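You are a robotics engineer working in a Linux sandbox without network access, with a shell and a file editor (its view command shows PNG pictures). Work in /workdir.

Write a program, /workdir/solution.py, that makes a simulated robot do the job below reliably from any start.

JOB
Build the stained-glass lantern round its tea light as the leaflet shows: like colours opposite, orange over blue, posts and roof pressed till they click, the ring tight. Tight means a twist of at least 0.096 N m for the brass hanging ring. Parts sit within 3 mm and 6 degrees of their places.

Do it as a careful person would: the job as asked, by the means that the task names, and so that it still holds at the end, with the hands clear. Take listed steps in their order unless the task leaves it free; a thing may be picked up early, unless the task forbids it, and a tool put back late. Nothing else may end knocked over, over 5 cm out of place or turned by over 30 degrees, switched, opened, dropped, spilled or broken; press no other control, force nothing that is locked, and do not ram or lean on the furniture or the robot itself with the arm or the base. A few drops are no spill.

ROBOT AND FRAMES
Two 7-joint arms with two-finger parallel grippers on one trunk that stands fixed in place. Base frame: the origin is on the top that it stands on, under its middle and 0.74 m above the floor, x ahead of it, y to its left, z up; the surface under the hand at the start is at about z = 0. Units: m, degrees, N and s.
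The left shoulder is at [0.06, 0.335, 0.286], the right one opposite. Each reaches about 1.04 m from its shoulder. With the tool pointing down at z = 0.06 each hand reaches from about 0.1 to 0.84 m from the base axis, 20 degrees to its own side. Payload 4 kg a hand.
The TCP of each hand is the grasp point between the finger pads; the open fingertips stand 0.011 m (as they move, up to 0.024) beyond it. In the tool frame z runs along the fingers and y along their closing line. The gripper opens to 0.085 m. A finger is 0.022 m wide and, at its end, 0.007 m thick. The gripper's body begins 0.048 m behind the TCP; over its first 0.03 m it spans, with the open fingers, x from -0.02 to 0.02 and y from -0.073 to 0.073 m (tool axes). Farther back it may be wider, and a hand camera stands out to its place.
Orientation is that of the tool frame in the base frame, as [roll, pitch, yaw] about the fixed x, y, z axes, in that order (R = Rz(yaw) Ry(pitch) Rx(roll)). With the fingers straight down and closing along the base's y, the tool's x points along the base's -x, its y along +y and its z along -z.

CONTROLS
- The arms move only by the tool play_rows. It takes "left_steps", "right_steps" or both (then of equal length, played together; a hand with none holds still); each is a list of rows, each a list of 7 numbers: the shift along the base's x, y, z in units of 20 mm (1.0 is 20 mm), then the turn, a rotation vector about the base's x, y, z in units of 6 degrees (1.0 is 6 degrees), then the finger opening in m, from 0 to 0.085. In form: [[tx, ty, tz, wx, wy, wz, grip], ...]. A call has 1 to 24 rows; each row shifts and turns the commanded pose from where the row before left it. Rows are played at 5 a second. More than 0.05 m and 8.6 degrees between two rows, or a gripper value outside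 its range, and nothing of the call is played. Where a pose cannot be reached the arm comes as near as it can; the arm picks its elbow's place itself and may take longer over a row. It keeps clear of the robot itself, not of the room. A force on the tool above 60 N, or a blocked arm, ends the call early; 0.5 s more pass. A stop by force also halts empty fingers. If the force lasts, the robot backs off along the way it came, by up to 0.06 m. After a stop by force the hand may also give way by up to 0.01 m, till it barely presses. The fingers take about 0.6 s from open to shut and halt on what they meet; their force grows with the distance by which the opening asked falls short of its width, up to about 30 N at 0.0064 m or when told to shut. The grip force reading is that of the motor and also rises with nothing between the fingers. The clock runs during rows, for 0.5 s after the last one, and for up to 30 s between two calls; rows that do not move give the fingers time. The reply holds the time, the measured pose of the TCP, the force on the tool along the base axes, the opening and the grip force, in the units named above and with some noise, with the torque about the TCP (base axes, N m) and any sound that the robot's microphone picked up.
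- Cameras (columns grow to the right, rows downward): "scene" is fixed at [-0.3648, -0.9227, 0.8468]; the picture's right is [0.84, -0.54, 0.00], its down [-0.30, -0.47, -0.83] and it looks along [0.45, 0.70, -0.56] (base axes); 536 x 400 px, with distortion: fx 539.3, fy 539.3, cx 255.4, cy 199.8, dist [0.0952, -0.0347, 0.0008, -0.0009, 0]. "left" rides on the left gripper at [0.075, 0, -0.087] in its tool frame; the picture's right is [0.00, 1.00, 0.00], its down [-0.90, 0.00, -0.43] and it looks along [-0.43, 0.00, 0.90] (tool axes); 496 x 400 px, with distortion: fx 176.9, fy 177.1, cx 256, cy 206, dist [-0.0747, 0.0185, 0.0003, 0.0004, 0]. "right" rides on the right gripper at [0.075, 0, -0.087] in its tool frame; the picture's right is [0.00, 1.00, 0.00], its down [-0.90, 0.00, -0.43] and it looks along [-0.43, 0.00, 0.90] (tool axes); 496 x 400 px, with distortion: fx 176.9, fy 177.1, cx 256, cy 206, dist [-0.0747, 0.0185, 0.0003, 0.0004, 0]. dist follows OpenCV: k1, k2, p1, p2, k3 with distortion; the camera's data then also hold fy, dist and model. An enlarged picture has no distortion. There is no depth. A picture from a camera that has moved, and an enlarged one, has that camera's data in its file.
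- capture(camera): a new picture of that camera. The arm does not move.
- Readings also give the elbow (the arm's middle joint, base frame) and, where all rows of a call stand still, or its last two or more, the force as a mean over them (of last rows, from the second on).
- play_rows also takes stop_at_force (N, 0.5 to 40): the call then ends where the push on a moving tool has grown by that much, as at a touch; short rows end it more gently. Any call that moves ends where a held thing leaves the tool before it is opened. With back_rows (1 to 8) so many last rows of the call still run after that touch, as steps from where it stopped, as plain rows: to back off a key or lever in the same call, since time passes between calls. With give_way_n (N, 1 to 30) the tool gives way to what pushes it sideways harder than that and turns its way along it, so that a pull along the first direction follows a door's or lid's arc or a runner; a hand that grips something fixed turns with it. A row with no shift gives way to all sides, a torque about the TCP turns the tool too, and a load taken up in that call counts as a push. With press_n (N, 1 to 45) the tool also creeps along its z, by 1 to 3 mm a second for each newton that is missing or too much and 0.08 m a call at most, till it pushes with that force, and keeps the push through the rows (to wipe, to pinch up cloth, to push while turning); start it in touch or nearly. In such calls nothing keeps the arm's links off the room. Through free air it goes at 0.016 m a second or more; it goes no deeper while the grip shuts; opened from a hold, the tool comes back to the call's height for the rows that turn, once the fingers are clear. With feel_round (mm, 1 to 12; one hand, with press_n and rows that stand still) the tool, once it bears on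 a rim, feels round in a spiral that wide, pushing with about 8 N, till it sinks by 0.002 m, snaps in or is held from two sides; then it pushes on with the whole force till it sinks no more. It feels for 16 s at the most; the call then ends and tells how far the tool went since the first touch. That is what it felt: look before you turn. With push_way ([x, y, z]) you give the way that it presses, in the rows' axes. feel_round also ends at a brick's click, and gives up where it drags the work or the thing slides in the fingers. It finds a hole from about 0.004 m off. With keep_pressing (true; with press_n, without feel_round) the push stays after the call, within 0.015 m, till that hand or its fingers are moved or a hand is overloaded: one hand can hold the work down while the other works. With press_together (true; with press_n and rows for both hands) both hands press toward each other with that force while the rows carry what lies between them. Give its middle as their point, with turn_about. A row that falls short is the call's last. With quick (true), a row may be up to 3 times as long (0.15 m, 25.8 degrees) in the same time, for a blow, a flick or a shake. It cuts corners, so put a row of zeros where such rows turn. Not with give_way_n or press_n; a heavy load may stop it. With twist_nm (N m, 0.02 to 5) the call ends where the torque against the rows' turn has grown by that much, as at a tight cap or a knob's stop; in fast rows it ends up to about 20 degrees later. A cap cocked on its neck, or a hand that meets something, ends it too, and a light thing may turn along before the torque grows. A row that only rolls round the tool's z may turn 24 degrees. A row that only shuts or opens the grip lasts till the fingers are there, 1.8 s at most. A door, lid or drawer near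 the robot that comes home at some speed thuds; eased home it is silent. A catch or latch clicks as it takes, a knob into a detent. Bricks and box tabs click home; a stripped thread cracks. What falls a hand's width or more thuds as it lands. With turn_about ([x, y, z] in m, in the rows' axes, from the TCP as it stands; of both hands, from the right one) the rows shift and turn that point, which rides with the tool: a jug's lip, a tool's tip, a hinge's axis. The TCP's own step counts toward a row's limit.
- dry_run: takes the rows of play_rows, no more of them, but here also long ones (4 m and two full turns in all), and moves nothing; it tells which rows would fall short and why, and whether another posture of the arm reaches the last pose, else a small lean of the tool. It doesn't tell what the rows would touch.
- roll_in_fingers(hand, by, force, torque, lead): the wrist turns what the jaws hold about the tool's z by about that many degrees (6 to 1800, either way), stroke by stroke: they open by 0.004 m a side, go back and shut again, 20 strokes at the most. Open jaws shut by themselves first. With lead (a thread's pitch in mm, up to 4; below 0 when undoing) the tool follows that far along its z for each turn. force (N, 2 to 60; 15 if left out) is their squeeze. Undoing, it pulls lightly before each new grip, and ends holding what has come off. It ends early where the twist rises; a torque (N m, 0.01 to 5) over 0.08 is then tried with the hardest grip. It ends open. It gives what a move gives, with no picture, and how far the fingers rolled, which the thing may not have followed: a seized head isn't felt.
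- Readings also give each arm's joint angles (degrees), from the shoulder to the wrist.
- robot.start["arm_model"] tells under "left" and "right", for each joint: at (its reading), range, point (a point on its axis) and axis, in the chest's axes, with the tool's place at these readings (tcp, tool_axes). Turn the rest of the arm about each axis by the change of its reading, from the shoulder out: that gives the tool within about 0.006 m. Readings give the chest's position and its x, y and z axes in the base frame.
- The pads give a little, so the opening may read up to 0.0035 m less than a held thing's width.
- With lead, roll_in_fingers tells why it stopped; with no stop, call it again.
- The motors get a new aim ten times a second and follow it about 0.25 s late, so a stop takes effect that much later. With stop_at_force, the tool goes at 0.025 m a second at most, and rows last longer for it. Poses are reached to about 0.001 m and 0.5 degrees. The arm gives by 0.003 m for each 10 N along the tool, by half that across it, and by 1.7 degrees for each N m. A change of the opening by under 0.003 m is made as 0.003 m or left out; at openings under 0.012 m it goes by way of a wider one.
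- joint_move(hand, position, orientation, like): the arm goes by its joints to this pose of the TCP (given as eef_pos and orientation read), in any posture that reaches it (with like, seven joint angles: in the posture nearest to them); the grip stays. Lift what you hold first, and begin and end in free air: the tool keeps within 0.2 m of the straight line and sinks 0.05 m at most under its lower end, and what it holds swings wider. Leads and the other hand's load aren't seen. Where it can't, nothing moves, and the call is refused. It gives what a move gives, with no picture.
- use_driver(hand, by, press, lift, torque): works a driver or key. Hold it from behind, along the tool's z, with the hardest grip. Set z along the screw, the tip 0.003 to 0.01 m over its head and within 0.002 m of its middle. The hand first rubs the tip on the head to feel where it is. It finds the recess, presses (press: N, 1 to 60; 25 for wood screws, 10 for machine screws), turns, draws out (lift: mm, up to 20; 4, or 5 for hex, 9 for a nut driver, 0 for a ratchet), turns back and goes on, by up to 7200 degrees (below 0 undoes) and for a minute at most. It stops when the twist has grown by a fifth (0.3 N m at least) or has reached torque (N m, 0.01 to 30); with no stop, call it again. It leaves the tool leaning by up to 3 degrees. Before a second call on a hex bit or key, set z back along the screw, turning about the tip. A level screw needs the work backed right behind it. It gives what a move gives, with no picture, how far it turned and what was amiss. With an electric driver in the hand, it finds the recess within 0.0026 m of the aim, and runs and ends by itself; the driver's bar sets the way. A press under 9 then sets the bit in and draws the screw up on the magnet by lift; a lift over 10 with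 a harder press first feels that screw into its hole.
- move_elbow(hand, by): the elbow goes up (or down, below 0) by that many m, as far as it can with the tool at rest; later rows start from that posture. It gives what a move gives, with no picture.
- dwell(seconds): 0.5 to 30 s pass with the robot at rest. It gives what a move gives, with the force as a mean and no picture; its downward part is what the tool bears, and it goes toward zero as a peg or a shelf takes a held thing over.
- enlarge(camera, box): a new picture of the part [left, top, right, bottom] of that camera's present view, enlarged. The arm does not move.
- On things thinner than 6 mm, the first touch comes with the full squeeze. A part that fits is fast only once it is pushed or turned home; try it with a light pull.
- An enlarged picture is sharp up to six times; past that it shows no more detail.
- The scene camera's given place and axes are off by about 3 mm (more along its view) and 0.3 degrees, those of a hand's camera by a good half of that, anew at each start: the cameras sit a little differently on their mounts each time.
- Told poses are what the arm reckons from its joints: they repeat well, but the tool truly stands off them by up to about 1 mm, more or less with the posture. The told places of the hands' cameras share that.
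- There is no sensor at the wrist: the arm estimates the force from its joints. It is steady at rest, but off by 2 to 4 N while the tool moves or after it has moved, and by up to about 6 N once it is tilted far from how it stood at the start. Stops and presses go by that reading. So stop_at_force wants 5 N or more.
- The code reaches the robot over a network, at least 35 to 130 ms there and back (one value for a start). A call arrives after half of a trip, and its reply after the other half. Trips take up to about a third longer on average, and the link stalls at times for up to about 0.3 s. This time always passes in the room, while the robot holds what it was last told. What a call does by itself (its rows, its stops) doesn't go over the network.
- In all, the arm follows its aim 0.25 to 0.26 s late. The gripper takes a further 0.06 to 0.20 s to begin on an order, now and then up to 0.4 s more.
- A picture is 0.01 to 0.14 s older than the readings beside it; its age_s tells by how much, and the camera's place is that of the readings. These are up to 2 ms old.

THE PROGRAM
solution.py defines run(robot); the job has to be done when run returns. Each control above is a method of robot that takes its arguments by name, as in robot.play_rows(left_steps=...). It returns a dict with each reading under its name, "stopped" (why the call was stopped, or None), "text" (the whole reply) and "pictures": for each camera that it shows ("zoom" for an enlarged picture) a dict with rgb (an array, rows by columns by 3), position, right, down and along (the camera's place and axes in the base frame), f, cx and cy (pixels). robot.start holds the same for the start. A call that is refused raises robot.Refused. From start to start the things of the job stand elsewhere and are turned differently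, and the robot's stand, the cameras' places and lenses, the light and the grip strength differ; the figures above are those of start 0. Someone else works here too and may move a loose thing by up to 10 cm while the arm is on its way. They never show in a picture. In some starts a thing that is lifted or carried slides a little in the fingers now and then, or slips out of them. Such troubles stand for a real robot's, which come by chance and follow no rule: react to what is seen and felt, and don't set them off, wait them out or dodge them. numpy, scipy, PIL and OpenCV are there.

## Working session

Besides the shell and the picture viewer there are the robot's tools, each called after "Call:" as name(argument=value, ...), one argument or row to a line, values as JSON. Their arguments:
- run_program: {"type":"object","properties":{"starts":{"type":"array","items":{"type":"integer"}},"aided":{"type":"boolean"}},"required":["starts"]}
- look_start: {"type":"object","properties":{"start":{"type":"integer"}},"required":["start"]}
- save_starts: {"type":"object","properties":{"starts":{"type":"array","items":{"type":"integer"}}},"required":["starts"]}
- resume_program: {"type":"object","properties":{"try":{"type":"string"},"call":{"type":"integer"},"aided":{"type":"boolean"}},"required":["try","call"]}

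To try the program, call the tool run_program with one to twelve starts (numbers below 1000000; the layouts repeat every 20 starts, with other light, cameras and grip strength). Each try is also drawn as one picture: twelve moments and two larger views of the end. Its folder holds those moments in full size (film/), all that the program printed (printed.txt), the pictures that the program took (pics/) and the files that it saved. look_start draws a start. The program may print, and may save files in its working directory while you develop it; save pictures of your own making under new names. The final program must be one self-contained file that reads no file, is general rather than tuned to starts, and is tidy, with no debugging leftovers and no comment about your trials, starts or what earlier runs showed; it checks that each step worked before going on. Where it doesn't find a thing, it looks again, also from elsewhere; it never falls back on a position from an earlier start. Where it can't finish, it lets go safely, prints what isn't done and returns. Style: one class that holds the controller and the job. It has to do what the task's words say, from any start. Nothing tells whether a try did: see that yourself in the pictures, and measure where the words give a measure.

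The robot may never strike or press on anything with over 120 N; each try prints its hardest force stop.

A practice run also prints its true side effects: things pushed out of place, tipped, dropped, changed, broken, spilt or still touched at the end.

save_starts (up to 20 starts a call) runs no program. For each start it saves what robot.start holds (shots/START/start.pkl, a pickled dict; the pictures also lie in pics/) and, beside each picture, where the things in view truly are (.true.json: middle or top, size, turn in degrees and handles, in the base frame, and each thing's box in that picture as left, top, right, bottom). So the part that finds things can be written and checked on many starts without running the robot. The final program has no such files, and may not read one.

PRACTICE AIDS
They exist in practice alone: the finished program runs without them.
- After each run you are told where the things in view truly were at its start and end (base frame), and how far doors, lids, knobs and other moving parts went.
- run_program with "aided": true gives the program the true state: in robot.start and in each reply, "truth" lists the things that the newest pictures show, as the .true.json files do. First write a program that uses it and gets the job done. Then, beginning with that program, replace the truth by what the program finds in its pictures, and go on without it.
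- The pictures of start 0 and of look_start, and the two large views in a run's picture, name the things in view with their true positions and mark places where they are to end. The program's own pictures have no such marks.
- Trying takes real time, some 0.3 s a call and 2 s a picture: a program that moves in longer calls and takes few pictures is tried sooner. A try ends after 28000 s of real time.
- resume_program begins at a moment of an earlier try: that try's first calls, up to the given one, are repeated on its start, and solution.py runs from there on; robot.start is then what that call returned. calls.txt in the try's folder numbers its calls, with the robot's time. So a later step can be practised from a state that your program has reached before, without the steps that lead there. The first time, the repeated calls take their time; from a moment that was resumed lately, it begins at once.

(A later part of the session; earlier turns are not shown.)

View /tmp/a.png

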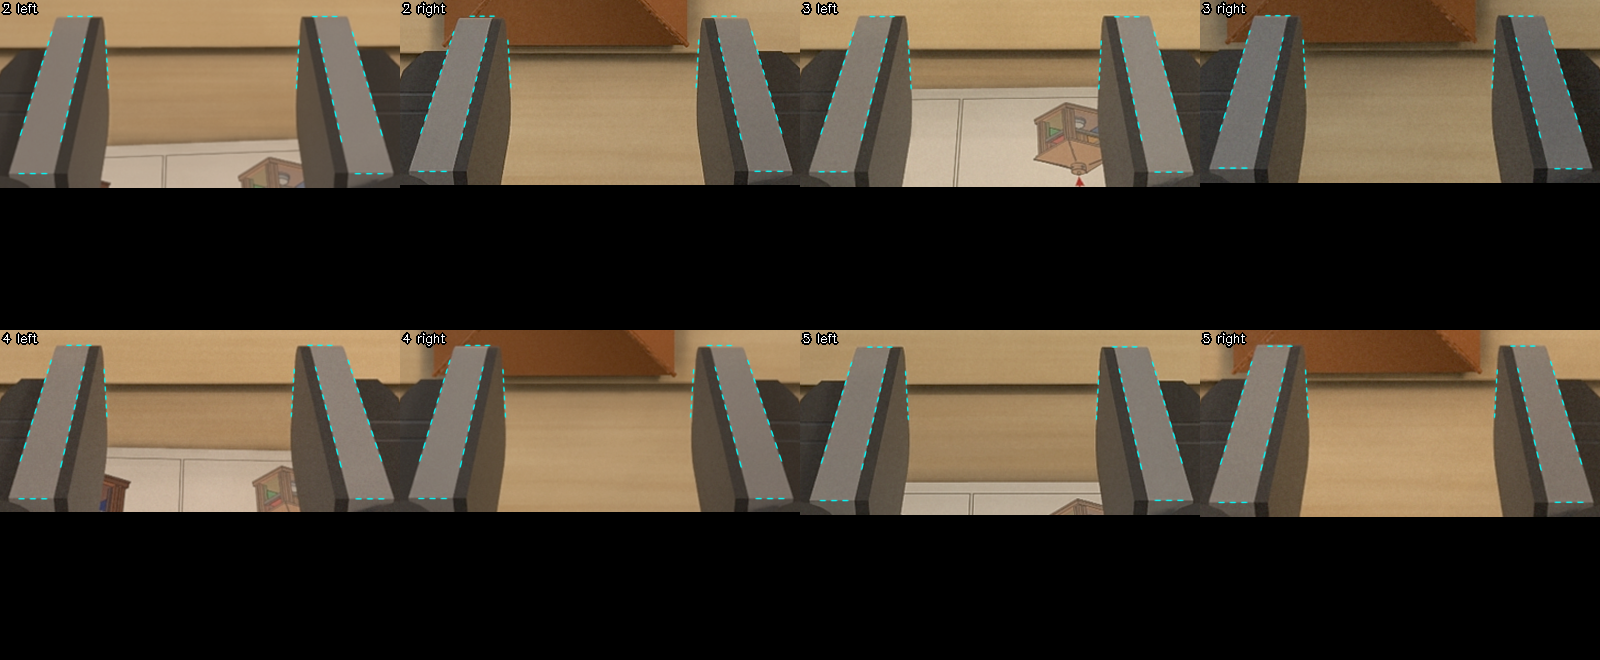

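```bash
cd /workdir; ls; ls runs; cat src/main.py
```

```text
dev
pics
runs
shots
solution.py
src
start0
002_start1
003_start0
004_start0
005_start0
006_start0
007_start0
008_start0
009_start0
010_start101
010_start102
010_start103
010_start104
010_start105
010_start106
011_start0
012_start0
013_start2
013_start3
013_start4
013_start5
"""Builds the stained-glass lantern round its tea light.

Lengths are in mm and angles in degrees. A pose is (origin, axes). A part's origin is the middle
of its foot, with x along the part and away from the hand's camera; the lantern's origin is the
middle of its base's top.
"""
from collections import namedtuple

import cv2
import numpy as np
from scipy.spatial.transform import Rotation

UP = np.array([0.0, 0.0, 1.0])
ALONG, ACROSS, HEIGHT, ROLL, TILT, YAW = range(6)


# ---------------------------------------------------------------- geometry

def spin(axis, degrees):
    return Rotation.from_euler(axis, degrees, degrees=True).as_matrix()


def upright(x, y, z, yaw=0.0):
    return np.array([x, y, z], float), spin('z', yaw)


def pointing_down(yaw, pitch):
    return spin('z', yaw) @ np.diag([-1.0, 1.0, -1.0]) @ spin('y', pitch)


def compose(outer, inner):
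    return outer[0] + outer[1] @ inner[0], outer[1] @ inner[1]


def inverse(pose):
    return -pose[0] @ pose[1], pose[1].T


def moved(pose, change):
    """The pose shifted and turned in its own frame."""
    return compose(pose, (change[:3], Rotation.from_rotvec(np.radians(change[3:])).as_matrix()))


def difference(start, end):
    """The shift and the rotation vector that lead from one pose to the other."""
    return end[0] - start[0], np.degrees(Rotation.from_matrix(end[1] @ start[1].T).as_rotvec())


def raised(pose, by):
    return pose[0] + by * UP, pose[1]


def at_height(pose, z):
    return raised(pose, z - pose[0][2])


def distance(a, b):
    return np.linalg.norm(a[0][:2] - b[0][:2])


def heading(pose):
    return np.degrees(np.arctan2(pose[1][1, 0], pose[1][0, 0]))


def wrap(degrees, period):
    return (degrees + period / 2) % period - period / 2


# ---------------------------------------------------------------- outlines: arrays of short straight pieces

def lines(*ends):
    pieces = []
    for a, b in np.array(ends, float):
        count = int(np.clip(np.linalg.norm(b - a) / 2, 3, 10))
        stops = a + np.linspace(0.12, 0.88, count + 1)[:, None] * (b - a)
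        pieces += zip(stops[:-1], stops[1:])
    return np.array(pieces)


def oblong(length, width, z):
    corners = [(i * length / 2, j * width / 2, z) for i, j in ((1, 1), (-1, 1), (-1, -1), (1, -1))]
    return lines(*zip(corners, corners[1:] + corners[:1]))


def arc(radius, z, start=0, end=360, count=36):
    angles = np.radians(np.linspace(start, end, count + 1))
    stops = np.stack([radius * np.cos(angles), radius * np.sin(angles), np.full_like(angles, z)], 1)
    return np.stack([stops[:-1], stops[1:]], 1)


def joined(*outlines):
    return np.concatenate(outlines)


def mirrored(edges):
    return joined(edges, edges * [1, -1, 1])


def repeated(edges, times):
    return joined(*(edges @ spin('z', 360 * i / times).T for i in range(times)))


def pane_edges(height):
    return joined(oblong(76, 3.1, height), lines(((-38, -1.55, 0), (-38, 1.55, 0))),
                  mirrored(lines(((-38, 1.55, 0), (-38, 1.55, height)))))


# ---------------------------------------------------------------- pictures

def develop(picture, camera):
    """A picture with its camera and the maps that the searches work on."""
    rgb = picture['rgb'].astype(np.float32)
    log = np.log(cv2.GaussianBlur(rgb, (0, 0), 0.8) + 8)
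    grey = rgb.mean(2)
    planes = np.dstack([grey, rgb[..., 0] - rgb[..., 1], rgb[..., 2] - rgb[..., 1]])
    planes = cv2.GaussianBlur(planes, (0, 0), 0.8)
    level = cv2.GaussianBlur(grey, (0, 0), 5) + 15
    gu, gv = (cv2.Sobel(planes, cv2.CV_32F, *way) / (8 * level[..., None]) for way in ((1, 0), (0, 1)))
    return {'camera': camera, 'f': picture['f'], 'centre': np.array([picture['cx'], picture['cy']]),
            'tint': np.dstack([log[..., 0] - log[..., 1], log[..., 2] - log[..., 1], log.mean(2)]),
            'planes': planes, 'slopes': np.dstack([(gu * gu).sum(2), (gu * gv).sum(2), (gv * gv).sum(2)])}


def project(view, points):
    local = (points - view['camera'][0]) @ view['camera'][1]
    return view['centre'] + view['f'] * local[..., :2] / local[..., 2:]


def on_level(view, pixels, z):
    eye, axes = view['camera']
    rays = (pixels - view['centre']) / view['f'] @ axes.T[:2] + axes.T[2]
    return eye + rays * (z - eye[2]) / rays[..., 2:]


def sample(image, pixels):
    """The image at the nearest pixels; zero outside it."""
    u, v = np.rint(pixels[..., 0]).astype(int), np.rint(pixels[..., 1]).astype(int)
    inside = (u >= 0) & (u < image.shape[1]) & (v >= 0) & (v < image.shape[0])
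    return image[v * inside, u * inside] * inside[..., None]


def support(view, pixels, normals):
    """From -1 to 1: how clearly the picture has an edge at these pixels that faces these ways."""
    s = sample(view['slopes'], pixels)
    nu, nv = normals[..., 0], normals[..., 1]
    across = np.maximum(s[..., 0] * nu * nu + 2 * s[..., 1] * nu * nv + s[..., 2] * nv * nv, 0)
    a, b = np.sqrt(across), np.sqrt(np.maximum(s[..., 0] + s[..., 2] - across, 0))
    return (a - b) / (a + b + 0.03)


def drawn(view, edges, pose):
    """Middles, normals and halves of an outline's pieces in the picture."""
    ends = project(view, pose[0] + edges @ pose[1].T)
    halves = (ends[:, 1] - ends[:, 0]) / 2
    normals = halves[:, ::-1] * [1, -1] / (np.linalg.norm(halves, axis=1, keepdims=True) + 1e-9)
    return ends.mean(1), normals, halves


def rates(view, edges, pose, ways):
    """How the pieces move in the picture with each way in which the pose may change."""
    here = drawn(view, edges, pose)[0]
    return np.stack([(drawn(view, edges, moved(pose, np.eye(6)[w] * 1e-3))[0] - here) / 1e-3 for w in ways], -1)


def search(view, edges, pose, spans):
    """The pose within the spans at which the picture best supports the outline."""
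    speed = dict(zip(spans, np.linalg.norm(rates(view, edges, pose, spans), axis=1).max(0)))
    grids = {w: np.linspace(-span, span, 2 * int(np.ceil(span * speed[w] / 1.6)) + 1) for w, span in spans.items()}
    slides = [w for w in spans if w < ROLL]
    shifts = np.stack(np.meshgrid(*(grids[w] for w in slides)), -1).reshape(-1, len(slides))
    remoteness = ((shifts / [spans[w] for w in slides]) ** 2).sum(1)
    turning = max(ROLL, *spans)
    best = (-np.inf, pose)
    for angle in grids.get(turning, [0.0]):
        turned = moved(pose, np.eye(6)[turning] * angle)
        middles, normals, _ = drawn(view, edges, turned)
        pixels = middles + np.einsum('nkw,gw->gnk', rates(view, edges, turned, slides), shifts)
        score = support(view, pixels, normals).mean(1) - 0.02 * (remoteness + (angle / spans.get(turning, 1)) ** 2)
        if score.max() > best[0]:
            best = (score.max(), moved(turned, shifts[score.argmax()] @ np.eye(6)[slides]))
    return best[1]


def settle(view, edges, pose, spans):
    """Draws the outline onto the picture's edges to a fraction of a pixel; gives the pose and its support."""
    steps = np.arange(-3.5, 3.6, 0.5)
    done = np.zeros(len(spans))
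    stiffness = np.diag([(0.5 / span) ** 2 for span in spans.values()])
    for width in (2.0, 1.5, 1.2, 1.2):
        middles, normals, halves = drawn(view, edges, pose)
        grid = middles[:, None] + steps[:, None] * normals[:, None]
        profile = sum(cv2.remap(view['planes'], (grid + t * halves[:, None]).astype(np.float32), None,
                                cv2.INTER_LINEAR, borderMode=cv2.BORDER_REPLICATE) for t in (-0.7, 0, 0.7))
        slope = np.linalg.norm(profile[:, 2:] - profile[:, :-2], axis=2)
        peak = np.clip((slope * np.exp(-(steps[1:-1] / width) ** 2 / 4)).argmax(1), 1, slope.shape[1] - 2)
        a, b, c = (slope[np.arange(len(peak)), peak + i] for i in (-1, 0, 1))
        miss = steps[1:-1][peak] + 0.5 * np.clip((c - a) / np.maximum(2 * (2 * b - a - c), 1e-6), -2, 2)
        trust = np.maximum(support(view, middles + miss[:, None] * normals, normals), 0) ** 2
        gain = np.einsum('nkw,nk->nw', rates(view, edges, pose, spans), normals)
        step = np.zeros(len(spans))
        for _ in range(4):
            weight = trust / (1 + ((miss - gain @ step) / (0.5 * width)) ** 2)
            step = np.linalg.solve(gain.T @ (gain * weight[:, None]) + stiffness,
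                                   gain.T @ (weight * miss) - stiffness @ done)
        done += step
        pose = moved(pose, step @ np.eye(6)[list(spans)])
    return pose, support(view, *drawn(view, edges, pose)[:2]).mean()


def fit(view, edges, pose, spans):
    return settle(view, edges, search(view, edges, pose, spans), spans)


def coloured(view, colour):
    """Where the picture has this colour. Tints count from the picture's middling one, the wood's."""
    tint = view['tint'] - np.median(view['tint'][:len(view['tint']) * 2 // 3], (0, 1))
    red, blue, light = np.moveaxis(tint, 2, 0)
    return {'wood': (abs(red - 0.04) < 0.14) & (abs(blue) < 0.13),
            'copper': (red > 0.17) & (blue < -0.03) & (blue > -1.3 * red),
            'yellow': (blue < -0.25) & (blue < -1.2 * red) & (red > -0.05),
            'red': (red > 0.45) & (blue > -0.3 * red),
            'green': (red < -0.35) & (blue < 0.1),
            'blue': (blue > 0.45) & (blue - red > 0.8),
            'white': (light > 0.15) & (blue - red > 0.15),
            'grey': (light < -0.35) & (blue > 0.05) & (0.15 < blue - red) & (blue - red < 0.8)}[colour]


def patches(view, colour, hidden):
    """The rims of the patches of this colour that lie on wood and outside the hidden polygon."""
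    mask = coloured(view, colour).astype(np.uint8)
    if hidden is not None:
        cv2.fillConvexPoly(mask, cv2.convexHull(project(view, hidden).astype(np.int32)), 0)
    mask = cv2.morphologyEx(mask, cv2.MORPH_CLOSE, np.ones((3, 3)))
    wood = coloured(view, 'wood')
    for rim in cv2.findContours(mask, cv2.RETR_EXTERNAL, cv2.CHAIN_APPROX_NONE)[0]:
        if len(rim) > 25:
            around = cv2.drawContours(np.zeros_like(mask), [rim], 0, 1, 16) > mask
            if wood[around].mean() > 0.3:
                yield rim[:, 0]


# ---------------------------------------------------------------- the kit

PITCH = 42
BASE_HEIGHT = 14
POST_TOP = 104
ROOF_SEAT = 98.4
STUD_TOP = 160.3
CORNERS = [(PITCH, PITCH), (PITCH, -PITCH), (-PITCH, PITCH), (-PITCH, -PITCH)]

SOCKET = oblong(8.9, 8.9, 0)
CROSS = repeated(mirrored(lines(((7.9, 2.17, 0), (7.9, 7.9, 0)), ((7.9, 2.17, 0), (3.3, 2.17, 0)),
                                ((3.3, 0, 0), (3.3, 2.17, 0)))), 4)
BASE_EDGES = joined(oblong(106, 106, 0), *(SOCKET + (x, y, 0) for x, y in CORNERS))
POST_TOPS = joined(*(CROSS + (x, y, POST_TOP) for x, y in CORNERS))
NEAR_POST_TOPS = POST_TOPS[POST_TOPS[:, 0, 0] < 0]
POST_EDGES = joined(CROSS + (0, 0, 112), mirrored(lines(
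    ((-7.9, 7.9, 8), (-7.9, 7.9, 112)), ((-7.9, 2.17, 8), (-7.9, 2.17, 112)), ((-7.9, 2.17, 8), (-7.9, 7.9, 8)))))
BAR_EDGES = repeated(mirrored(lines(((0, 3.64, 10), (32, 3.64, 10)), ((38, 0, 6), (38, 1.47, 6)),
                                    ((32.7, 1.47, 6), (38, 1.47, 6)), ((32.7, 2.1, 10), (32.7, 3.5, 10)))), 2)
ROOF_EDGES = joined(oblong(114, 114, 7.7), arc(13, 53.7, count=30), arc(3, 62, count=12))
RING_EDGES = joined(mirrored(arc(12.5, 2.05, 10, 190, 14) @ spin('x', 90).T + (0, 0, 26.5)),
                    mirrored(joined(arc(10.4, 12, 25, 160, 10), arc(10.4, 0, 115, 160, 4))))
PAD_OPENING = 30
PAD_EDGES = mirrored(lines(((-6, 14.9, 23.6), (7, 14.9, 23.6)), ((11, 21.6, 21), (11, 21.6, -11)),
                           ((10.2, 15.4, 22.1), (10.2, 21.3, 22.1)), ((11, 16.6, 19), (11, 16.6, -12)),
                           ((11, 16.4, -13.15), (11, 21.4, -13.15))))

# colour, length, width, level: its patch seen from above, and how high over its foot that lies;
# period: the turn after which it looks the same; rest: its foot above the board; top: its height;
# tips: where the fingertips take it (along, up); pitch: the hand's lean; opening, held: the gap before and on it;
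# entry, seat: its foot above the base as it enters its place and as it comes to rest there.
Part = namedtuple('Part', 'name colour length width level period rest top edges tips pitch opening held entry seat')
BASE = Part('base', 'copper', (95, 130), (95, 125), 0, 90, BASE_HEIGHT, 0, BASE_EDGES, (45, 0), 18, 30, 0, 0, 0)
TEA_LIGHT = Part('tea light', 'white', (28, 44), (28, 44), 15, 0, 0, 16, arc(17.35, 15), (0, 7), 0, 55, 38, 5, 0)
POST = Part('post', 'copper', (12, 170), (12, 50), 112, 90, 2, 112, POST_EDGES, (-5, 83), 18, 32, 16, 0, -7)
BLUE = Part('blue pane', 'blue', (65, 100), (2, 42), 38, 180, 0, 60, pane_edges(60), (-12, 45), 18, 16, 3, 104, 0)
GREEN = BLUE._replace(name='green pane', colour='green')
BAR = Part('glazing bar', 'grey', (55, 88), (3, 18), 6, 180, 8, 10, BAR_EDGES, (-12, 0), 22, 18, 7.3, 100, 56)
RED = Part('red pane', 'red', (62, 100), (2, 30), 26, 180, 0, 40, pane_edges(40), (-12, 25), 20, 16, 3, 104, 62)
ORANGE = RED._replace(name='orange pane', colour='yellow')
ROOF = Part('roof', 'copper', (100, 140), (95, 130), 8, 90, 0, 62, ROOF_EDGES, (0, 38), 0, 45, 26, 104, 99.5)
RING = Part('ring', 'yellow', (20, 45), (16, 32), 14, 180, 0, 41, RING_EDGES, (0, 5), 0, 45, 21, STUD_TOP, 158.7)

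# The leaflet's steps: each part with its place on the base and whether it lies across the base's x.
FAR_AND_NEAR = [(PITCH, 0, True), (-PITCH, 0, True)]
LEFT_AND_RIGHT = [(0, -PITCH, False), (0, PITCH, False)]
STEPS = [(part, *place) for part, places in (
    (TEA_LIGHT, [(0, 0, False)]), (POST, [(x, y, False) for x, y in CORNERS]),
    (BLUE, FAR_AND_NEAR), (GREEN, LEFT_AND_RIGHT), (BAR, FAR_AND_NEAR + LEFT_AND_RIGHT),
    (ORANGE, FAR_AND_NEAR), (RED, LEFT_AND_RIGHT), (ROOF, [(0, 0, False)]), (RING, [(0, 0, True)])) for place in places]

SIDES = {'left': 1, 'right': -1}
FINGERTIPS = 24
VIEWPOINTS = [(330, 220, 400), (270, 150, 420), (300, 330, 420), (350, 110, 440)]
NUDGES = [(0, 0), (0.7, 0), (-0.7, 0), (0, 0.7), (0, -0.7)]
CLEAR = 0.3


def within_reach(pose):
    return 130 < pose[0][0] < 450 and abs(pose[0][1]) < 530


def grip_on(part):
    """The tool's pose in the frame of a part that it holds as planned."""
    axes = pointing_down(0, part.pitch)
    return np.array([part.tips[0], 0, part.tips[1]]) - FINGERTIPS * axes[:, 2], axes


class LanternBuilder:
    def __init__(self, robot):
        self.robot = robot
        self.reading = robot.start
        self.aim = {hand: self.tool(hand) for hand in SIDES}
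        self.grip = {hand: PAD_OPENING for hand in SIDES}
        self.lens = {hand: robot.start['pictures'][hand] for hand in SIDES}
        self.mount = {}
        for hand, lens in self.lens.items():
            camera = 1000 * np.array(lens['position']), np.array([lens[k] for k in ('right', 'down', 'along')]).T
            self.mount[hand] = compose(inverse(self.tool(hand)), camera)
< truncated lines 349-407 >
...ss above the kit and down again; False if the part in the hand was lost."""
        start = self.aim[self.hand]
        level = max(goal[0][2], self.ceiling + (self.hold[0][2] if self.part else FINGERTIPS))
        way = [at_height(start, level)] * 2 * int(start[0][2] < level - 10) + [at_height(goal, level)] * 2
        way = way * int(distance(start, goal) > 15) + [goal] * 2
        arrived = self.move(*way)
        if self.part and not self.holds():
            return False
        if not arrived or np.linalg.norm(self.tool()[0] - goal[0]) > 10:
            raise RuntimeError(f'the {self.hand} hand was held up on its way')
        return True

    def use(self, hand):
        """Makes this the working hand, with the other one out of its way."""
        if self.hand not in (hand, None):
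            self.travel((np.array([360.0, 320 * SIDES[self.hand], 310]), pointing_down(0, 0)))
        self.hand = hand

    def press(self, limit):
        """Pushes straight down, harder and harder, till it clicks or the limit is reached, and eases off."""
        clicks = self.clicks
        for _ in range(14):
            self.move(raised(self.aim[self.hand], -1.3), trim=0)
            if self.clicks > clicks or self.reading[self.hand + '_wrist_force'][2] > limit:
                break
        self.ease_off()

    def ease_off(self):
        self.move(at_height(self.aim[self.hand], self.tool()[0][2]), trim=0)

    # ------------------------------------------------------------ seeing

    def picture(self, box):
        picture = self.call('enlarge', camera=self.hand, box=[int(edge) for edge in box])['pictures']['zoom']
        return develop(picture, compose(self.tool(), self.mount[self.hand]))

    def measure(self, edges, pose, spans):
        """Takes a close picture of where an outline should be and fits it; None if it isn't there."""
        lens = self.lens[self.hand]
        size = np.array(lens['rgb'].shape[1::-1])
        whole = {'camera': compose(self.tool(), self.mount[self.hand]), 'f': lens['f'],
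                 'centre': np.array([lens['cx'], lens['cy']])}
        slack = spans[ALONG] + 5
        pixels = joined(*(drawn(whole, edges + (i * slack, i * slack, 0), pose)[0] for i in (-1, 1)))
        low, high = np.clip([pixels.min(0), pixels.max(0)], 0, size)
        half = (size - 1) / 2 * np.clip(((high - low) / size).max(), 1 / 6, 1)
        middle = np.clip((low + high) / 2, half, size - 1 - half)
        found, clarity = fit(self.picture([*(middle - half), *(middle + half)]), edges, pose, spans)
        return found if clarity > CLEAR else None

    def camera_at(self, place, axes):
        return place - axes @ self.mount[self.hand][0], axes

    def calibrate(self):
        """Corrects the camera's place on its mount by where it sees the finger pads."""
        for _ in range(3):
            seen = self.measure(PAD_EDGES, self.tool(), {ALONG: 4, ACROSS: 4, HEIGHT: 6})
            if seen:
                offset = compose(inverse(self.tool()), seen)[0]
                self.mount[self.hand] = (self.mount[self.hand][0] - offset, self.mount[self.hand][1])
                return
            self.travel(raised(self.aim[self.hand], 30))
        raise RuntimeError(f'the {self.hand} camera does not show the fingers')

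    def survey(self, x, y, z):
        """Each hand takes a picture of its half of the bench."""
        first = not self.surveys
        self.surveys, self.spots = [], {}
        for hand in sorted(SIDES, key=lambda name: name != self.hand):
            self.use(hand)
            self.grip[hand] = PAD_OPENING
            self.travel(self.camera_at(np.array([x, y * SIDES[hand], z], float), pointing_down(0, 25)))
            if first:
                self.calibrate()
            lens = self.lens[hand]
            self.surveys.append(self.picture(np.tile([lens['cx'], lens['cy']], 2)
                                             + lens['f'] * np.array([-0.85, -0.82, 0.85, 0.54])))

    def likely_spots(self, part):
        """Rough poses of what looks like this part in the survey, the least slanted sights first."""
        hidden = None
        if self.lantern:
            top = self.ceiling - self.lantern[0][2] - 20 if self.catches else 0
            box = [(1.4 * x, 1.4 * y, z) for x, y in CORNERS for z in (-BASE_HEIGHT, top)]
            hidden = self.lantern[0] + box @ self.lantern[1].T
        foot = self.board + part.rest
        spots = []
        for view in self.surveys:
            for rim in patches(view, part.colour, hidden):
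                points = on_level(view, rim, foot + part.level)[:, :2]
                middle, sides, angle = cv2.minAreaRect(points.astype(np.float32))
                if not (part.length[0] < max(sides) < part.length[1] and part.width[0] < min(sides) < part.width[1]):
                    continue
                poses = [upright(*middle, foot, angle + 90 * (sides[1] > sides[0]))]
                if part is POST:
                    poses = [upright(*point, foot, heading(self.lantern)) for point in points[::12]]
                if part.colour == 'copper':
                    fits = [fit(view, part.edges, pose, {ALONG: 9, ACROSS: 9}) for pose in poses]
                    poses = [pose for pose, clarity in fits if clarity > CLEAR]
                spots += [(distance(pose, view['camera']), pose) for pose in poses if within_reach(pose)]
        spots = [pose for _, pose in sorted(spots, key=lambda spot: spot[0])]
        return [pose for i, pose in enumerate(spots) if all(distance(pose, other) > 25 for other in spots[:i])]

    def inspect(self, part, pose):
        """Brings a hand down over a part in two stages and measures it at each; None if it isn't there."""
        self.use('left' if pose[0][1] > (self.lantern[0][1] if self.lantern else 0) else 'right')
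        self.grip[self.hand] = part.opening
        easy = 20 * SIDES[self.hand]
        slim = np.abs(part.edges[..., :2]).max() < 15
        for slack, turn, tips in ((12, part.period / 2 if slim else 6, self.ceiling),
                                  (4, 8 if slim else 2, pose[0][2] + max(part.top + 15, 70 * (part is BASE)))):
            pose = upright(*pose[0], easy + wrap(heading(pose) - easy, part.period) if part.period else 0)
            self.travel(at_height(compose(pose, grip_on(part)), tips + FINGERTIPS))
            spans = {ALONG: slack, ACROSS: slack, HEIGHT: slack / 2 * (part is BASE), YAW: turn * bool(part.period)}
            pose = self.measure(part.edges, pose, {way: span for way, span in spans.items() if span})
            if not pose:
                return None
        return pose

    def find(self, part):
        """Leaves a hand just over such a part and gives its pose; looks again from elsewhere if need be."""
        for viewpoint in [None] + VIEWPOINTS:
            if viewpoint:
                self.survey(*viewpoint)
            if part.name not in self.spots:
                self.spots[part.name] = self.likely_spots(part)
            while self.spots[part.name]:
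                pose = self.inspect(part, self.spots[part.name].pop(0))
                if pose:
                    return pose
        raise RuntimeError(f'no {part.name} was to be seen')

    # ------------------------------------------------------------ handling

    def pick(self, part, pose):
        """Grips the part under the hand and draws it out of its rack; False if it didn't come along."""
        grasp = compose(pose, grip_on(part))
        self.move(at_height(grasp, self.aim[self.hand][0][2]))
        if self.move(raised(grasp, 3), step=5, stop_at_force=10):
            self.move(grasp)
            self.set_grip(0)
            offset, axes = compose(inverse(pose), self.tool())
            self.part, self.source = part, pose
            self.hold = offset * [1, 0, 1], pointing_down(0, np.degrees(np.arcsin(-axes[0, 2])))
            if self.holds():
                self.move(raised(self.aim[self.hand], 25), step=5)
            if self.holds():
                return True
        self.let_go(part)
        return False

    def let_go(self, part):
        self.part = None
        self.set_grip(part.opening)
        self.move(raised(self.aim[self.hand], part.top - part.tips[1] + 12), step=8)

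    def carry(self, pose, **options):
        return self.move(compose(pose, self.hold), **options)

    def sight(self, x, y, yaw):
        """With the camera straight over the part's place, measures that place and the part in the hand."""
        part = self.part
        mark, spans = POST_TOPS, {ALONG: 4, ACROSS: 4, YAW: 1.5}
        if part is TEA_LIGHT:
            mark = BASE_EDGES
        elif part is POST:
            mark, spans = SOCKET + (x, y, 0), {ALONG: 4, ACROSS: 4}
        elif part is ROOF:
            mark = NEAR_POST_TOPS
        elif part is RING:
            mark, spans = ROOF_EDGES + (0, 0, ROOF_SEAT), {ALONG: 4, ACROSS: 4}
        middle = (mark.min((0, 1)) + mark.max((0, 1))) / 2 * (part is POST)
        hover = compose(compose(self.lantern, upright(x, y, part.entry + 22, yaw)), self.hold)
        over = self.camera_at(self.lantern[0] + self.lantern[1] @ middle, hover[1])
        if not self.travel(at_height(over, hover[0][2])):
            return False
        lantern = self.measure(mark, self.lantern, spans)
        spans = {ALONG: 3, ACROSS: 1.5}
        seen = self.measure(part.edges, self.load(), spans)
        if lantern:
            self.lantern = lantern
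        if seen:
            self.hold = compose(inverse(seen), self.tool())
        return True

    def line_up(self, entry):
        """Comes down to just over the entry in small steps, making up what the foot misses sideways."""
        self.carry(raised(entry, 7), step=10)
        bias = np.zeros(3)
        for count, rise in enumerate((4.5, 2.8, 1.5, 2.5, 1.5, 2.5, 1.5)):
            miss = (self.load()[0] - entry[0]) * [1, 1, 0]
            if count in (3, 5) and np.linalg.norm(miss) < 0.3:
                break
            bias -= 0.6 * miss * (count > 0)
            self.carry(raised((entry[0] + bias, entry[1]), rise), trim=0)

    def sink(self, z, **options):
        """Lowers the held part's foot straight down towards this height; gives how far it stays above it."""
        foot = compose(self.aim[self.hand], inverse(self.hold))[0][2]
        self.move(raised(self.aim[self.hand], z - foot), trim=0, **options)
        return self.load()[0][2] - z

    def insert(self, goal):
        """Feeds the held part into its place and down to its seat; False if it won't go."""
        part = self.part
        entry = raised(goal, part.entry - part.seat)
        self.carry(raised(entry, 22))
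        for nudge in NUDGES:
            self.line_up(compose(entry, upright(*nudge, 0)))
            if self.sink(entry[0][2] - 3, step=1) < 1.5 or part is RING:
                break
        else:
            return False
        if part is RING:
            return True
        start = self.aim[self.hand]
        for nudge in NUDGES:
            if any(nudge):
                self.move(at_height((start[0] + goal[1] @ (*nudge, 0), start[1]), self.tool()[0][2] + 2), trim=0)
            if self.sink(goal[0][2] - 2, step=4, stop_at_force=8) < 3.5:
                return True
        return False

    def reseat_posts(self, near):
        """Presses posts that have popped out of their catches home again, with the fingertips."""
        tops = [compose(self.lantern, upright(x, y, POST_TOP + FINGERTIPS)) for x, y in CORNERS]
        for top in sorted(tops[:self.catches], key=lambda top: distance(top, near)):
            if self.clicks >= self.catches:
                break
            self.grip[self.hand] = 0
            top = top[0], pointing_down(heading(top), 0)
            self.travel(raised(top, 8))
            self.move(raised(top, -3), step=3, trim=0, stop_at_force=8)
            self.press(26)
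            self.move(raised(top, 10), trim=0)

    def screw_down(self, goal):
        """Turns the ring down its stud, stroke by stroke, till the pads slip on it."""
        middle = heading(goal)

        def at(yaw, depth):
            return upright(*goal[0] - depth * UP, middle + yaw)

        depth = 1.2
        for stroke in range(11):
            begin = 90 if stroke else 0
            self.move(*(compose(at(begin - 45 * i, depth + i / 8), self.hold) for i in range(1, (begin + 90) // 45 + 1)),
                      turn=15 if stroke else 8, trim=0)
            depth += (begin + 90) / 360
            self.set_grip(RING.opening)
            self.hold = grip_on(RING)
            self.move(*(compose(at(yaw, depth - 1.2), self.hold) for yaw in (-90, 0, 90)), turn=8 if not stroke else 22.5)
            self.set_grip(0)
        return True

    def mount_part(self, part, x, y, across):
        for _ in range(4):
            if not self.pick(part, self.find(part)):
                self.spots[part.name] = []
                continue
            yaw = 90 * SIDES[self.hand] * across
            for _ in range(3):
                if not self.sight(x, y, yaw):
                    break
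                goal = compose(self.lantern, upright(x, y, part.seat, yaw))
                if self.insert(goal):
                    break
                self.move(at_height(self.aim[self.hand], goal[0][2] + part.entry - part.seat + 22 + self.hold[0][2]),
                          step=5)
            else:
                raise RuntimeError(f'the {part.name} would not go into its place')
            if not self.holds():
                raise RuntimeError(f'the {part.name} slipped out of the fingers')
            if part in (POST, ROOF):
                self.press(32 if part is POST else 40)
                self.catches += 1
            elif part is RING:
                self.screw_down(goal)
            else:
                self.ease_off()
            self.let_go(part)
            self.ceiling = max(self.ceiling, goal[0][2] + part.top + 25)
            self.measure(part.edges, goal, {ALONG: 4, ACROSS: 4})
            if part is not ROOF and part is not RING:
                self.reseat_posts(goal)
            if self.clicks < self.catches:
                raise RuntimeError('a catch did not click')
            return
        raise RuntimeError(f'the {part.name} could not be gripped')

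    def build(self):
        base = self.find(BASE)
        self.lantern = upright(*base[0], wrap(heading(base), 90))
        self.board = base[0][2] - BASE_HEIGHT
        self.ceiling = base[0][2] + POST_TOP + 25
        for step in STEPS:
            self.mount_part(*step)
            self.done += 1

    def run(self):
        try:
            self.build()
            print('The lantern is built.')
        except (RuntimeError, self.robot.Refused) as trouble:
            print(f'Stopped: {trouble}. Not done: {", ".join(step[0].name for step in STEPS[self.done:])}.')
        self.use(None)


def run(robot):
    LanternBuilder(robot).run()
```

```bash
cd /workdir; cat dev/mk.sh; cat dev/debug.py; cat dev/t.py; nproc; free -g
```

```text
#!/bin/bash
cd /workdir; if [ "$1" = final ]; then cp src/main.py solution.py; else cat src/main.py dev/debug.py $@ > solution.py; fi; python3 -m pyflakes solution.py 2>/dev/null | grep -v redefinition; python3 -c "import ast;ast.parse(open('/workdir/solution.py').read())"


# ======== development layer
import pickle as _pickle, traceback as _tb
np.set_printoptions(precision=2, suppress=True, linewidth=200)
_fit = fit
_LAST = {}
def fit(view, edges, pose, spans):
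    _LAST['fit'] = _fit(view, edges, pose, spans)
    return _LAST['fit']
def _rel(a, b):
    d = compose(inverse(a), b); return np.r_[d[0], np.degrees(Rotation.from_matrix(d[1]).as_rotvec())]
_LOG = open('log.txt', 'w')
def _log(*a): print(*a, file=_LOG, flush=True)
class Dev(LanternBuilder):
    n = 0; calls = 0; where = ()
    def call(self, control, **a):
        r = super().call(control, **a); self.calls += 1
        h = self.hand; L = self.reading
        if control == 'enlarge': self.raw = r['pictures']['zoom']
        else:
            rows = a.get(h + '_steps', [])
            foot = ''
            if self.part: foot = f'foot {self.load()[0]} rot {np.degrees(Rotation.from_matrix(self.load()[1]).as_rotvec())}'
            _log(f'    #{self.calls} t{L["t"]} {"/".join(self.where[1:])} {h[0]} n{len(rows)} tcp {self.tool()[0]} {foot} F{L[h + "_wrist_force"]} Tz {L[h + "_torque"][2]} op {1000 * L[h + "_opening"]:.1f}')
        if r.get('heard') or (r.get('stopped') and 'as much as was asked' not in r['stopped']):
            _log(f'  !! #{self.calls} t{L["t"]} step {self.done} {"/".join(self.where)} heard={r.get("heard")} clicks={self.clicks} stopped={r.get("stopped")}')
        return r
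    def picture(self, box):
        v = super().picture(box); self.n += 1
        self.name = f'p{self.n:03d}_{self.done:02d}_{self.where[-1] if self.where else ""}'
        cv2.imwrite(self.name + '.png', self.raw['rgb'][:, :, ::-1])
        self.rec = {'pic': {k: x for k, x in self.raw.items() if k != 'rgb'}, 'camera': v['camera'], 'tool': self.tool(), 'hand': self.hand,
                    'hold': self.hold if self.part else None, 'part': STEPS[min(self.done, 18)][0].name, 'truth': self.reading.get('truth'), 'lantern': self.lantern}
        _pickle.dump(self.rec, open(self.name + '.pkl', 'wb'))
        return v
    def measure(self, edges, pose, spans, *a, **k):
        r = super().measure(edges, pose, spans, *a, **k)
        found, q = _LAST['fit']
        self.rec.update(edges=edges, guess=pose, spans=spans, found=found, q=q)
        _pickle.dump(self.rec, open(self.name + '.pkl', 'wb'))
        _log(f'  M {self.name} q={q:.2f} at {found[0]} yaw {heading(found):.1f} change {_rel(pose, found)}')
        return r
def _wrap(name):
    f = getattr(LanternBuilder, name)
    def g(self, *a, **k):
        self.where += (name,)
        if name == 'mount_part':
            _log(f'== step {self.done} {a[0].name} {a[1:]} call {self.calls} t {self.reading["t"]}')
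            _pickle.dump({k: v for k, v in vars(self).items() if k in ('aim', 'grip', 'mount', 'hand', 'lantern', 'board', 'ceiling', 'clicks', 'catches', 'done', 'calls', 'n')}, open(f'state{self.done:02d}.pkl', 'wb'))
        try:
            r = f(self, *a, **k)
            if r is False or (r is None and name == 'inspect'): _log(f'  !! #{self.calls} step {self.done} {name} -> {r}')
            if name == 'sink': _log(f'  S sink left {r:.1f}')
            return r
        finally:
            self.where = self.where[:-1]
    setattr(Dev, name, g)
for _n in [n for n in vars(LanternBuilder) if callable(getattr(LanternBuilder, n)) and n not in
           ('__init__', 'call', 'tool', 'load', 'holds', 'rows_to', 'move', 'picture', 'measure', 'camera_at', 'carry', 'run', 'build', 'likely_spots')]:
    _wrap(_n)
def run(robot):
    d = Dev(robot)
    try:
        d.run()
    except Exception:
        print(_tb.format_exc())
    print('t', d.reading['t'], 'calls', d.calls, 'pictures', d.n, 'clicks', d.clicks)
import sys, pickle, glob; sys.path.insert(0,'/workdir/src')
from main import *
np.set_printoptions(precision=2,suppress=True,linewidth=220)
def V(path):
    d=pickle.load(open(path+'.pkl','rb')); p=d['pic']
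    cam=d.get('camera') or (1000*np.array(p['position']),np.array([p[k] for k in ('right','down','along')]).T)
    if 'rgb' not in p: p['rgb']=cv2.imread(path+'.png')[:,:,::-1].copy()
    v=develop(p,cam); v['rgb']=p['rgb']; v.update({k:x for k,x in d.items() if k not in('pic','camera')}); return v
def tool(v,h): return 1000*np.array(v['read'][h+'_eef_pos']), spin('xyz',v['read'][h+'_orientation'])
def draw(v, items, s=3, pad=14, size=None, txt=''):
    E=[project(v,p[0]+e@p[1].T) for e,p in items]
    A=np.concatenate(E).reshape(-1,2); lo=np.clip(A.min(0)-pad,0,[480,380]).astype(int); hi=np.clip(A.max(0)+pad,lo+10,[495,393]).astype(int)
    im=v['rgb'][lo[1]:hi[1],lo[0]:hi[0],::-1]
    if size: s=min(size[0]/im.shape[1],size[1]/im.shape[0])
    im=cv2.resize((255*(im/255.)**0.75).astype(np.uint8),None,fx=s,fy=s,interpolation=cv2.INTER_CUBIC)
    for k,e in enumerate(E):
        for a,b in (e-lo+0.5)*s-0.5:
            m=(a+b)/2; a=m+(a-m)*.5; b=m+(b-m)*.5
            cv2.line(im,tuple((a*16).astype(int)),tuple((b*16).astype(int)),[(255,255,0),(255,0,255),(0,255,255)][k%3],1,cv2.LINE_AA,4)
    if size:
        o=np.zeros((size[1],size[0],3),np.uint8); o[:im.shape[0],:im.shape[1]]=im[:size[1],:size[0]]; im=o
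    cv2.putText(im,txt,(2,12),0,0.4,(0,0,0),3); cv2.putText(im,txt,(2,12),0,0.4,(255,255,255),1)
    return im
def tile(ims,cols,out='/tmp/a.png'):
    H=max(i.shape[0] for i in ims);W=max(i.shape[1] for i in ims); R=-(-len(ims)//cols)
    s=np.zeros((H*R,W*cols,3),np.uint8)
    for k,i in enumerate(ims): s[k//cols*H:k//cols*H+i.shape[0],k%cols*W:k%cols*W+i.shape[1]]=i
    cv2.imwrite(out,s)
def rel(a,b):
    d=compose(inverse(a),b); return np.r_[d[0],np.degrees(Rotation.from_matrix(d[1]).as_rotvec())]
def misses(view, edges, pose, width=2.0):
    steps=np.arange(-4.5,4.6,0.25)
    middles, normals, half = drawn(view, edges, pose)
    grid = middles[:, None] + steps[:, None] * normals[:, None]
    profile = sum(cv2.remap(view['planes'], (grid + t * half[:, None]).astype(np.float32), None, cv2.INTER_CUBIC, borderMode=cv2.BORDER_REPLICATE) for t in (-0.7, 0, 0.7))
    slope = np.linalg.norm(profile[:, 2:] - profile[:, :-2], axis=2)
    peak=(slope*np.exp(-(steps[1:-1]/width)**2/4)).argmax(1); m=steps[1:-1][peak]
    return m, normals, support(view,middles+m[:,None]*normals,normals)
2
               total        used        free      shared  buff/cache   available
Mem:               3           0           3           0           0           3
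Swap:              0           0           0
```

```bash
cd /workdir; sed -n 300,410p src/main.py
```

```text
def within_reach(pose):
    return 130 < pose[0][0] < 450 and abs(pose[0][1]) < 530


def grip_on(part):
    """The tool's pose in the frame of a part that it holds as planned."""
    axes = pointing_down(0, part.pitch)
    return np.array([part.tips[0], 0, part.tips[1]]) - FINGERTIPS * axes[:, 2], axes


class LanternBuilder:
    def __init__(self, robot):
        self.robot = robot
        self.reading = robot.start
        self.aim = {hand: self.tool(hand) for hand in SIDES}
        self.grip = {hand: PAD_OPENING for hand in SIDES}
        self.lens = {hand: robot.start['pictures'][hand] for hand in SIDES}
        self.mount = {}
        for hand, lens in self.lens.items():
            camera = 1000 * np.array(lens['position']), np.array([lens[k] for k in ('right', 'down', 'along')]).T
            self.mount[hand] = compose(inverse(self.tool(hand)), camera)
        self.hand = None
        self.part = self.hold = self.source = None
        self.lantern = None
        self.board = 15.0
        self.ceiling = POST_TOP + 55.0
        self.surveys, self.spots = [], {}
        self.clicks = self.catches = 0
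        self.done = 0

    # ------------------------------------------------------------ readings and moves

    def call(self, control, **arguments):
        """Calls a control, keeps its readings and counts the catches that snap in or pop out."""
        reply = getattr(self.robot, control)(**arguments)
        heard = str(reply.get('heard'))
        self.clicks += heard.count('snap') - heard.count('pop')
        self.reading = {**self.reading, **reply}
        return reply

    def tool(self, hand=None):
        hand = hand or self.hand
        return 1000 * np.array(self.reading[hand + '_eef_pos']), spin('xyz', self.reading[hand + '_orientation'])

    def load(self):
        """Where the held part is."""
        return compose(self.tool(), inverse(self.hold))

    def holds(self):
        return abs(1000 * self.reading[self.hand + '_opening'] - self.part.held) < 2.0

    def rows_to(self, goal, step, turn):
        shift, twist = difference(self.aim[self.hand], goal)
        count = int(max(1, np.ceil(np.linalg.norm(shift) / step), np.ceil(np.linalg.norm(twist) / turn)))
        self.aim[self.hand] = goal
        return [[*map(float, shift / count / 20), *map(float, twist / count / 6), self.grip[self.hand] / 1000]] * count

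    def move(self, *goals, step=40.0, turn=8.0, trim=0.6, **options):
        """Takes the tool through the poses; False if it was stopped.

        The share `trim` of what it then misses is made up in the next move: for free air only."""
        rows = [row for goal in goals for row in self.rows_to(goal, step, turn)]
        for first in range(0, len(rows), 24):
            if self.call('play_rows', **{self.hand + '_steps': rows[first:first + 24]}, **options)['stopped']:
                touched = 'stop_at_force' in options
                self.aim[self.hand] = at_height(goals[-1], self.tool()[0][2]) if touched else self.tool()
                return False
        shift, twist = difference(goals[-1], self.tool())
        if trim and np.linalg.norm(shift) > 3:
            trim = 1.0
        self.aim[self.hand] = (goals[-1][0] + trim * shift,
                               Rotation.from_rotvec(np.radians(trim * twist)).as_matrix() @ goals[-1][1])
        return True

    def set_grip(self, opening):
        self.grip[self.hand] = opening
        self.move(self.aim[self.hand], trim=0)

    def travel(self, goal):
        """Goes up, across above the kit and down again; False if the part in the hand was lost."""
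        start = self.aim[self.hand]
        level = max(goal[0][2], self.ceiling + (self.hold[0][2] if self.part else FINGERTIPS))
        way = [at_height(start, level)] * 2 * int(start[0][2] < level - 10) + [at_height(goal, level)] * 2
        way = way * int(distance(start, goal) > 15) + [goal] * 2
        arrived = self.move(*way)
        if self.part and not self.holds():
            return False
        if not arrived or np.linalg.norm(self.tool()[0] - goal[0]) > 10:
            raise RuntimeError(f'the {self.hand} hand was held up on its way')
        return True

    def use(self, hand):
        """Makes this the working hand, with the other one out of its way."""
        if self.hand not in (hand, None):
            self.travel((np.array([360.0, 320 * SIDES[self.hand], 310]), pointing_down(0, 0)))
        self.hand = hand

    def press(self, limit):
        """Pushes straight down, harder and harder, till it clicks or the limit is reached, and eases off."""
        clicks = self.clicks
        for _ in range(14):
            self.move(raised(self.aim[self.hand], -1.3), trim=0)
            if self.clicks > clicks or self.reading[self.hand + '_wrist_force'][2] > limit:
                break
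        self.ease_off()

    def ease_off(self):
        self.move(at_height(self.aim[self.hand], self.tool()[0][2]), trim=0)

    # ------------------------------------------------------------ seeing
```

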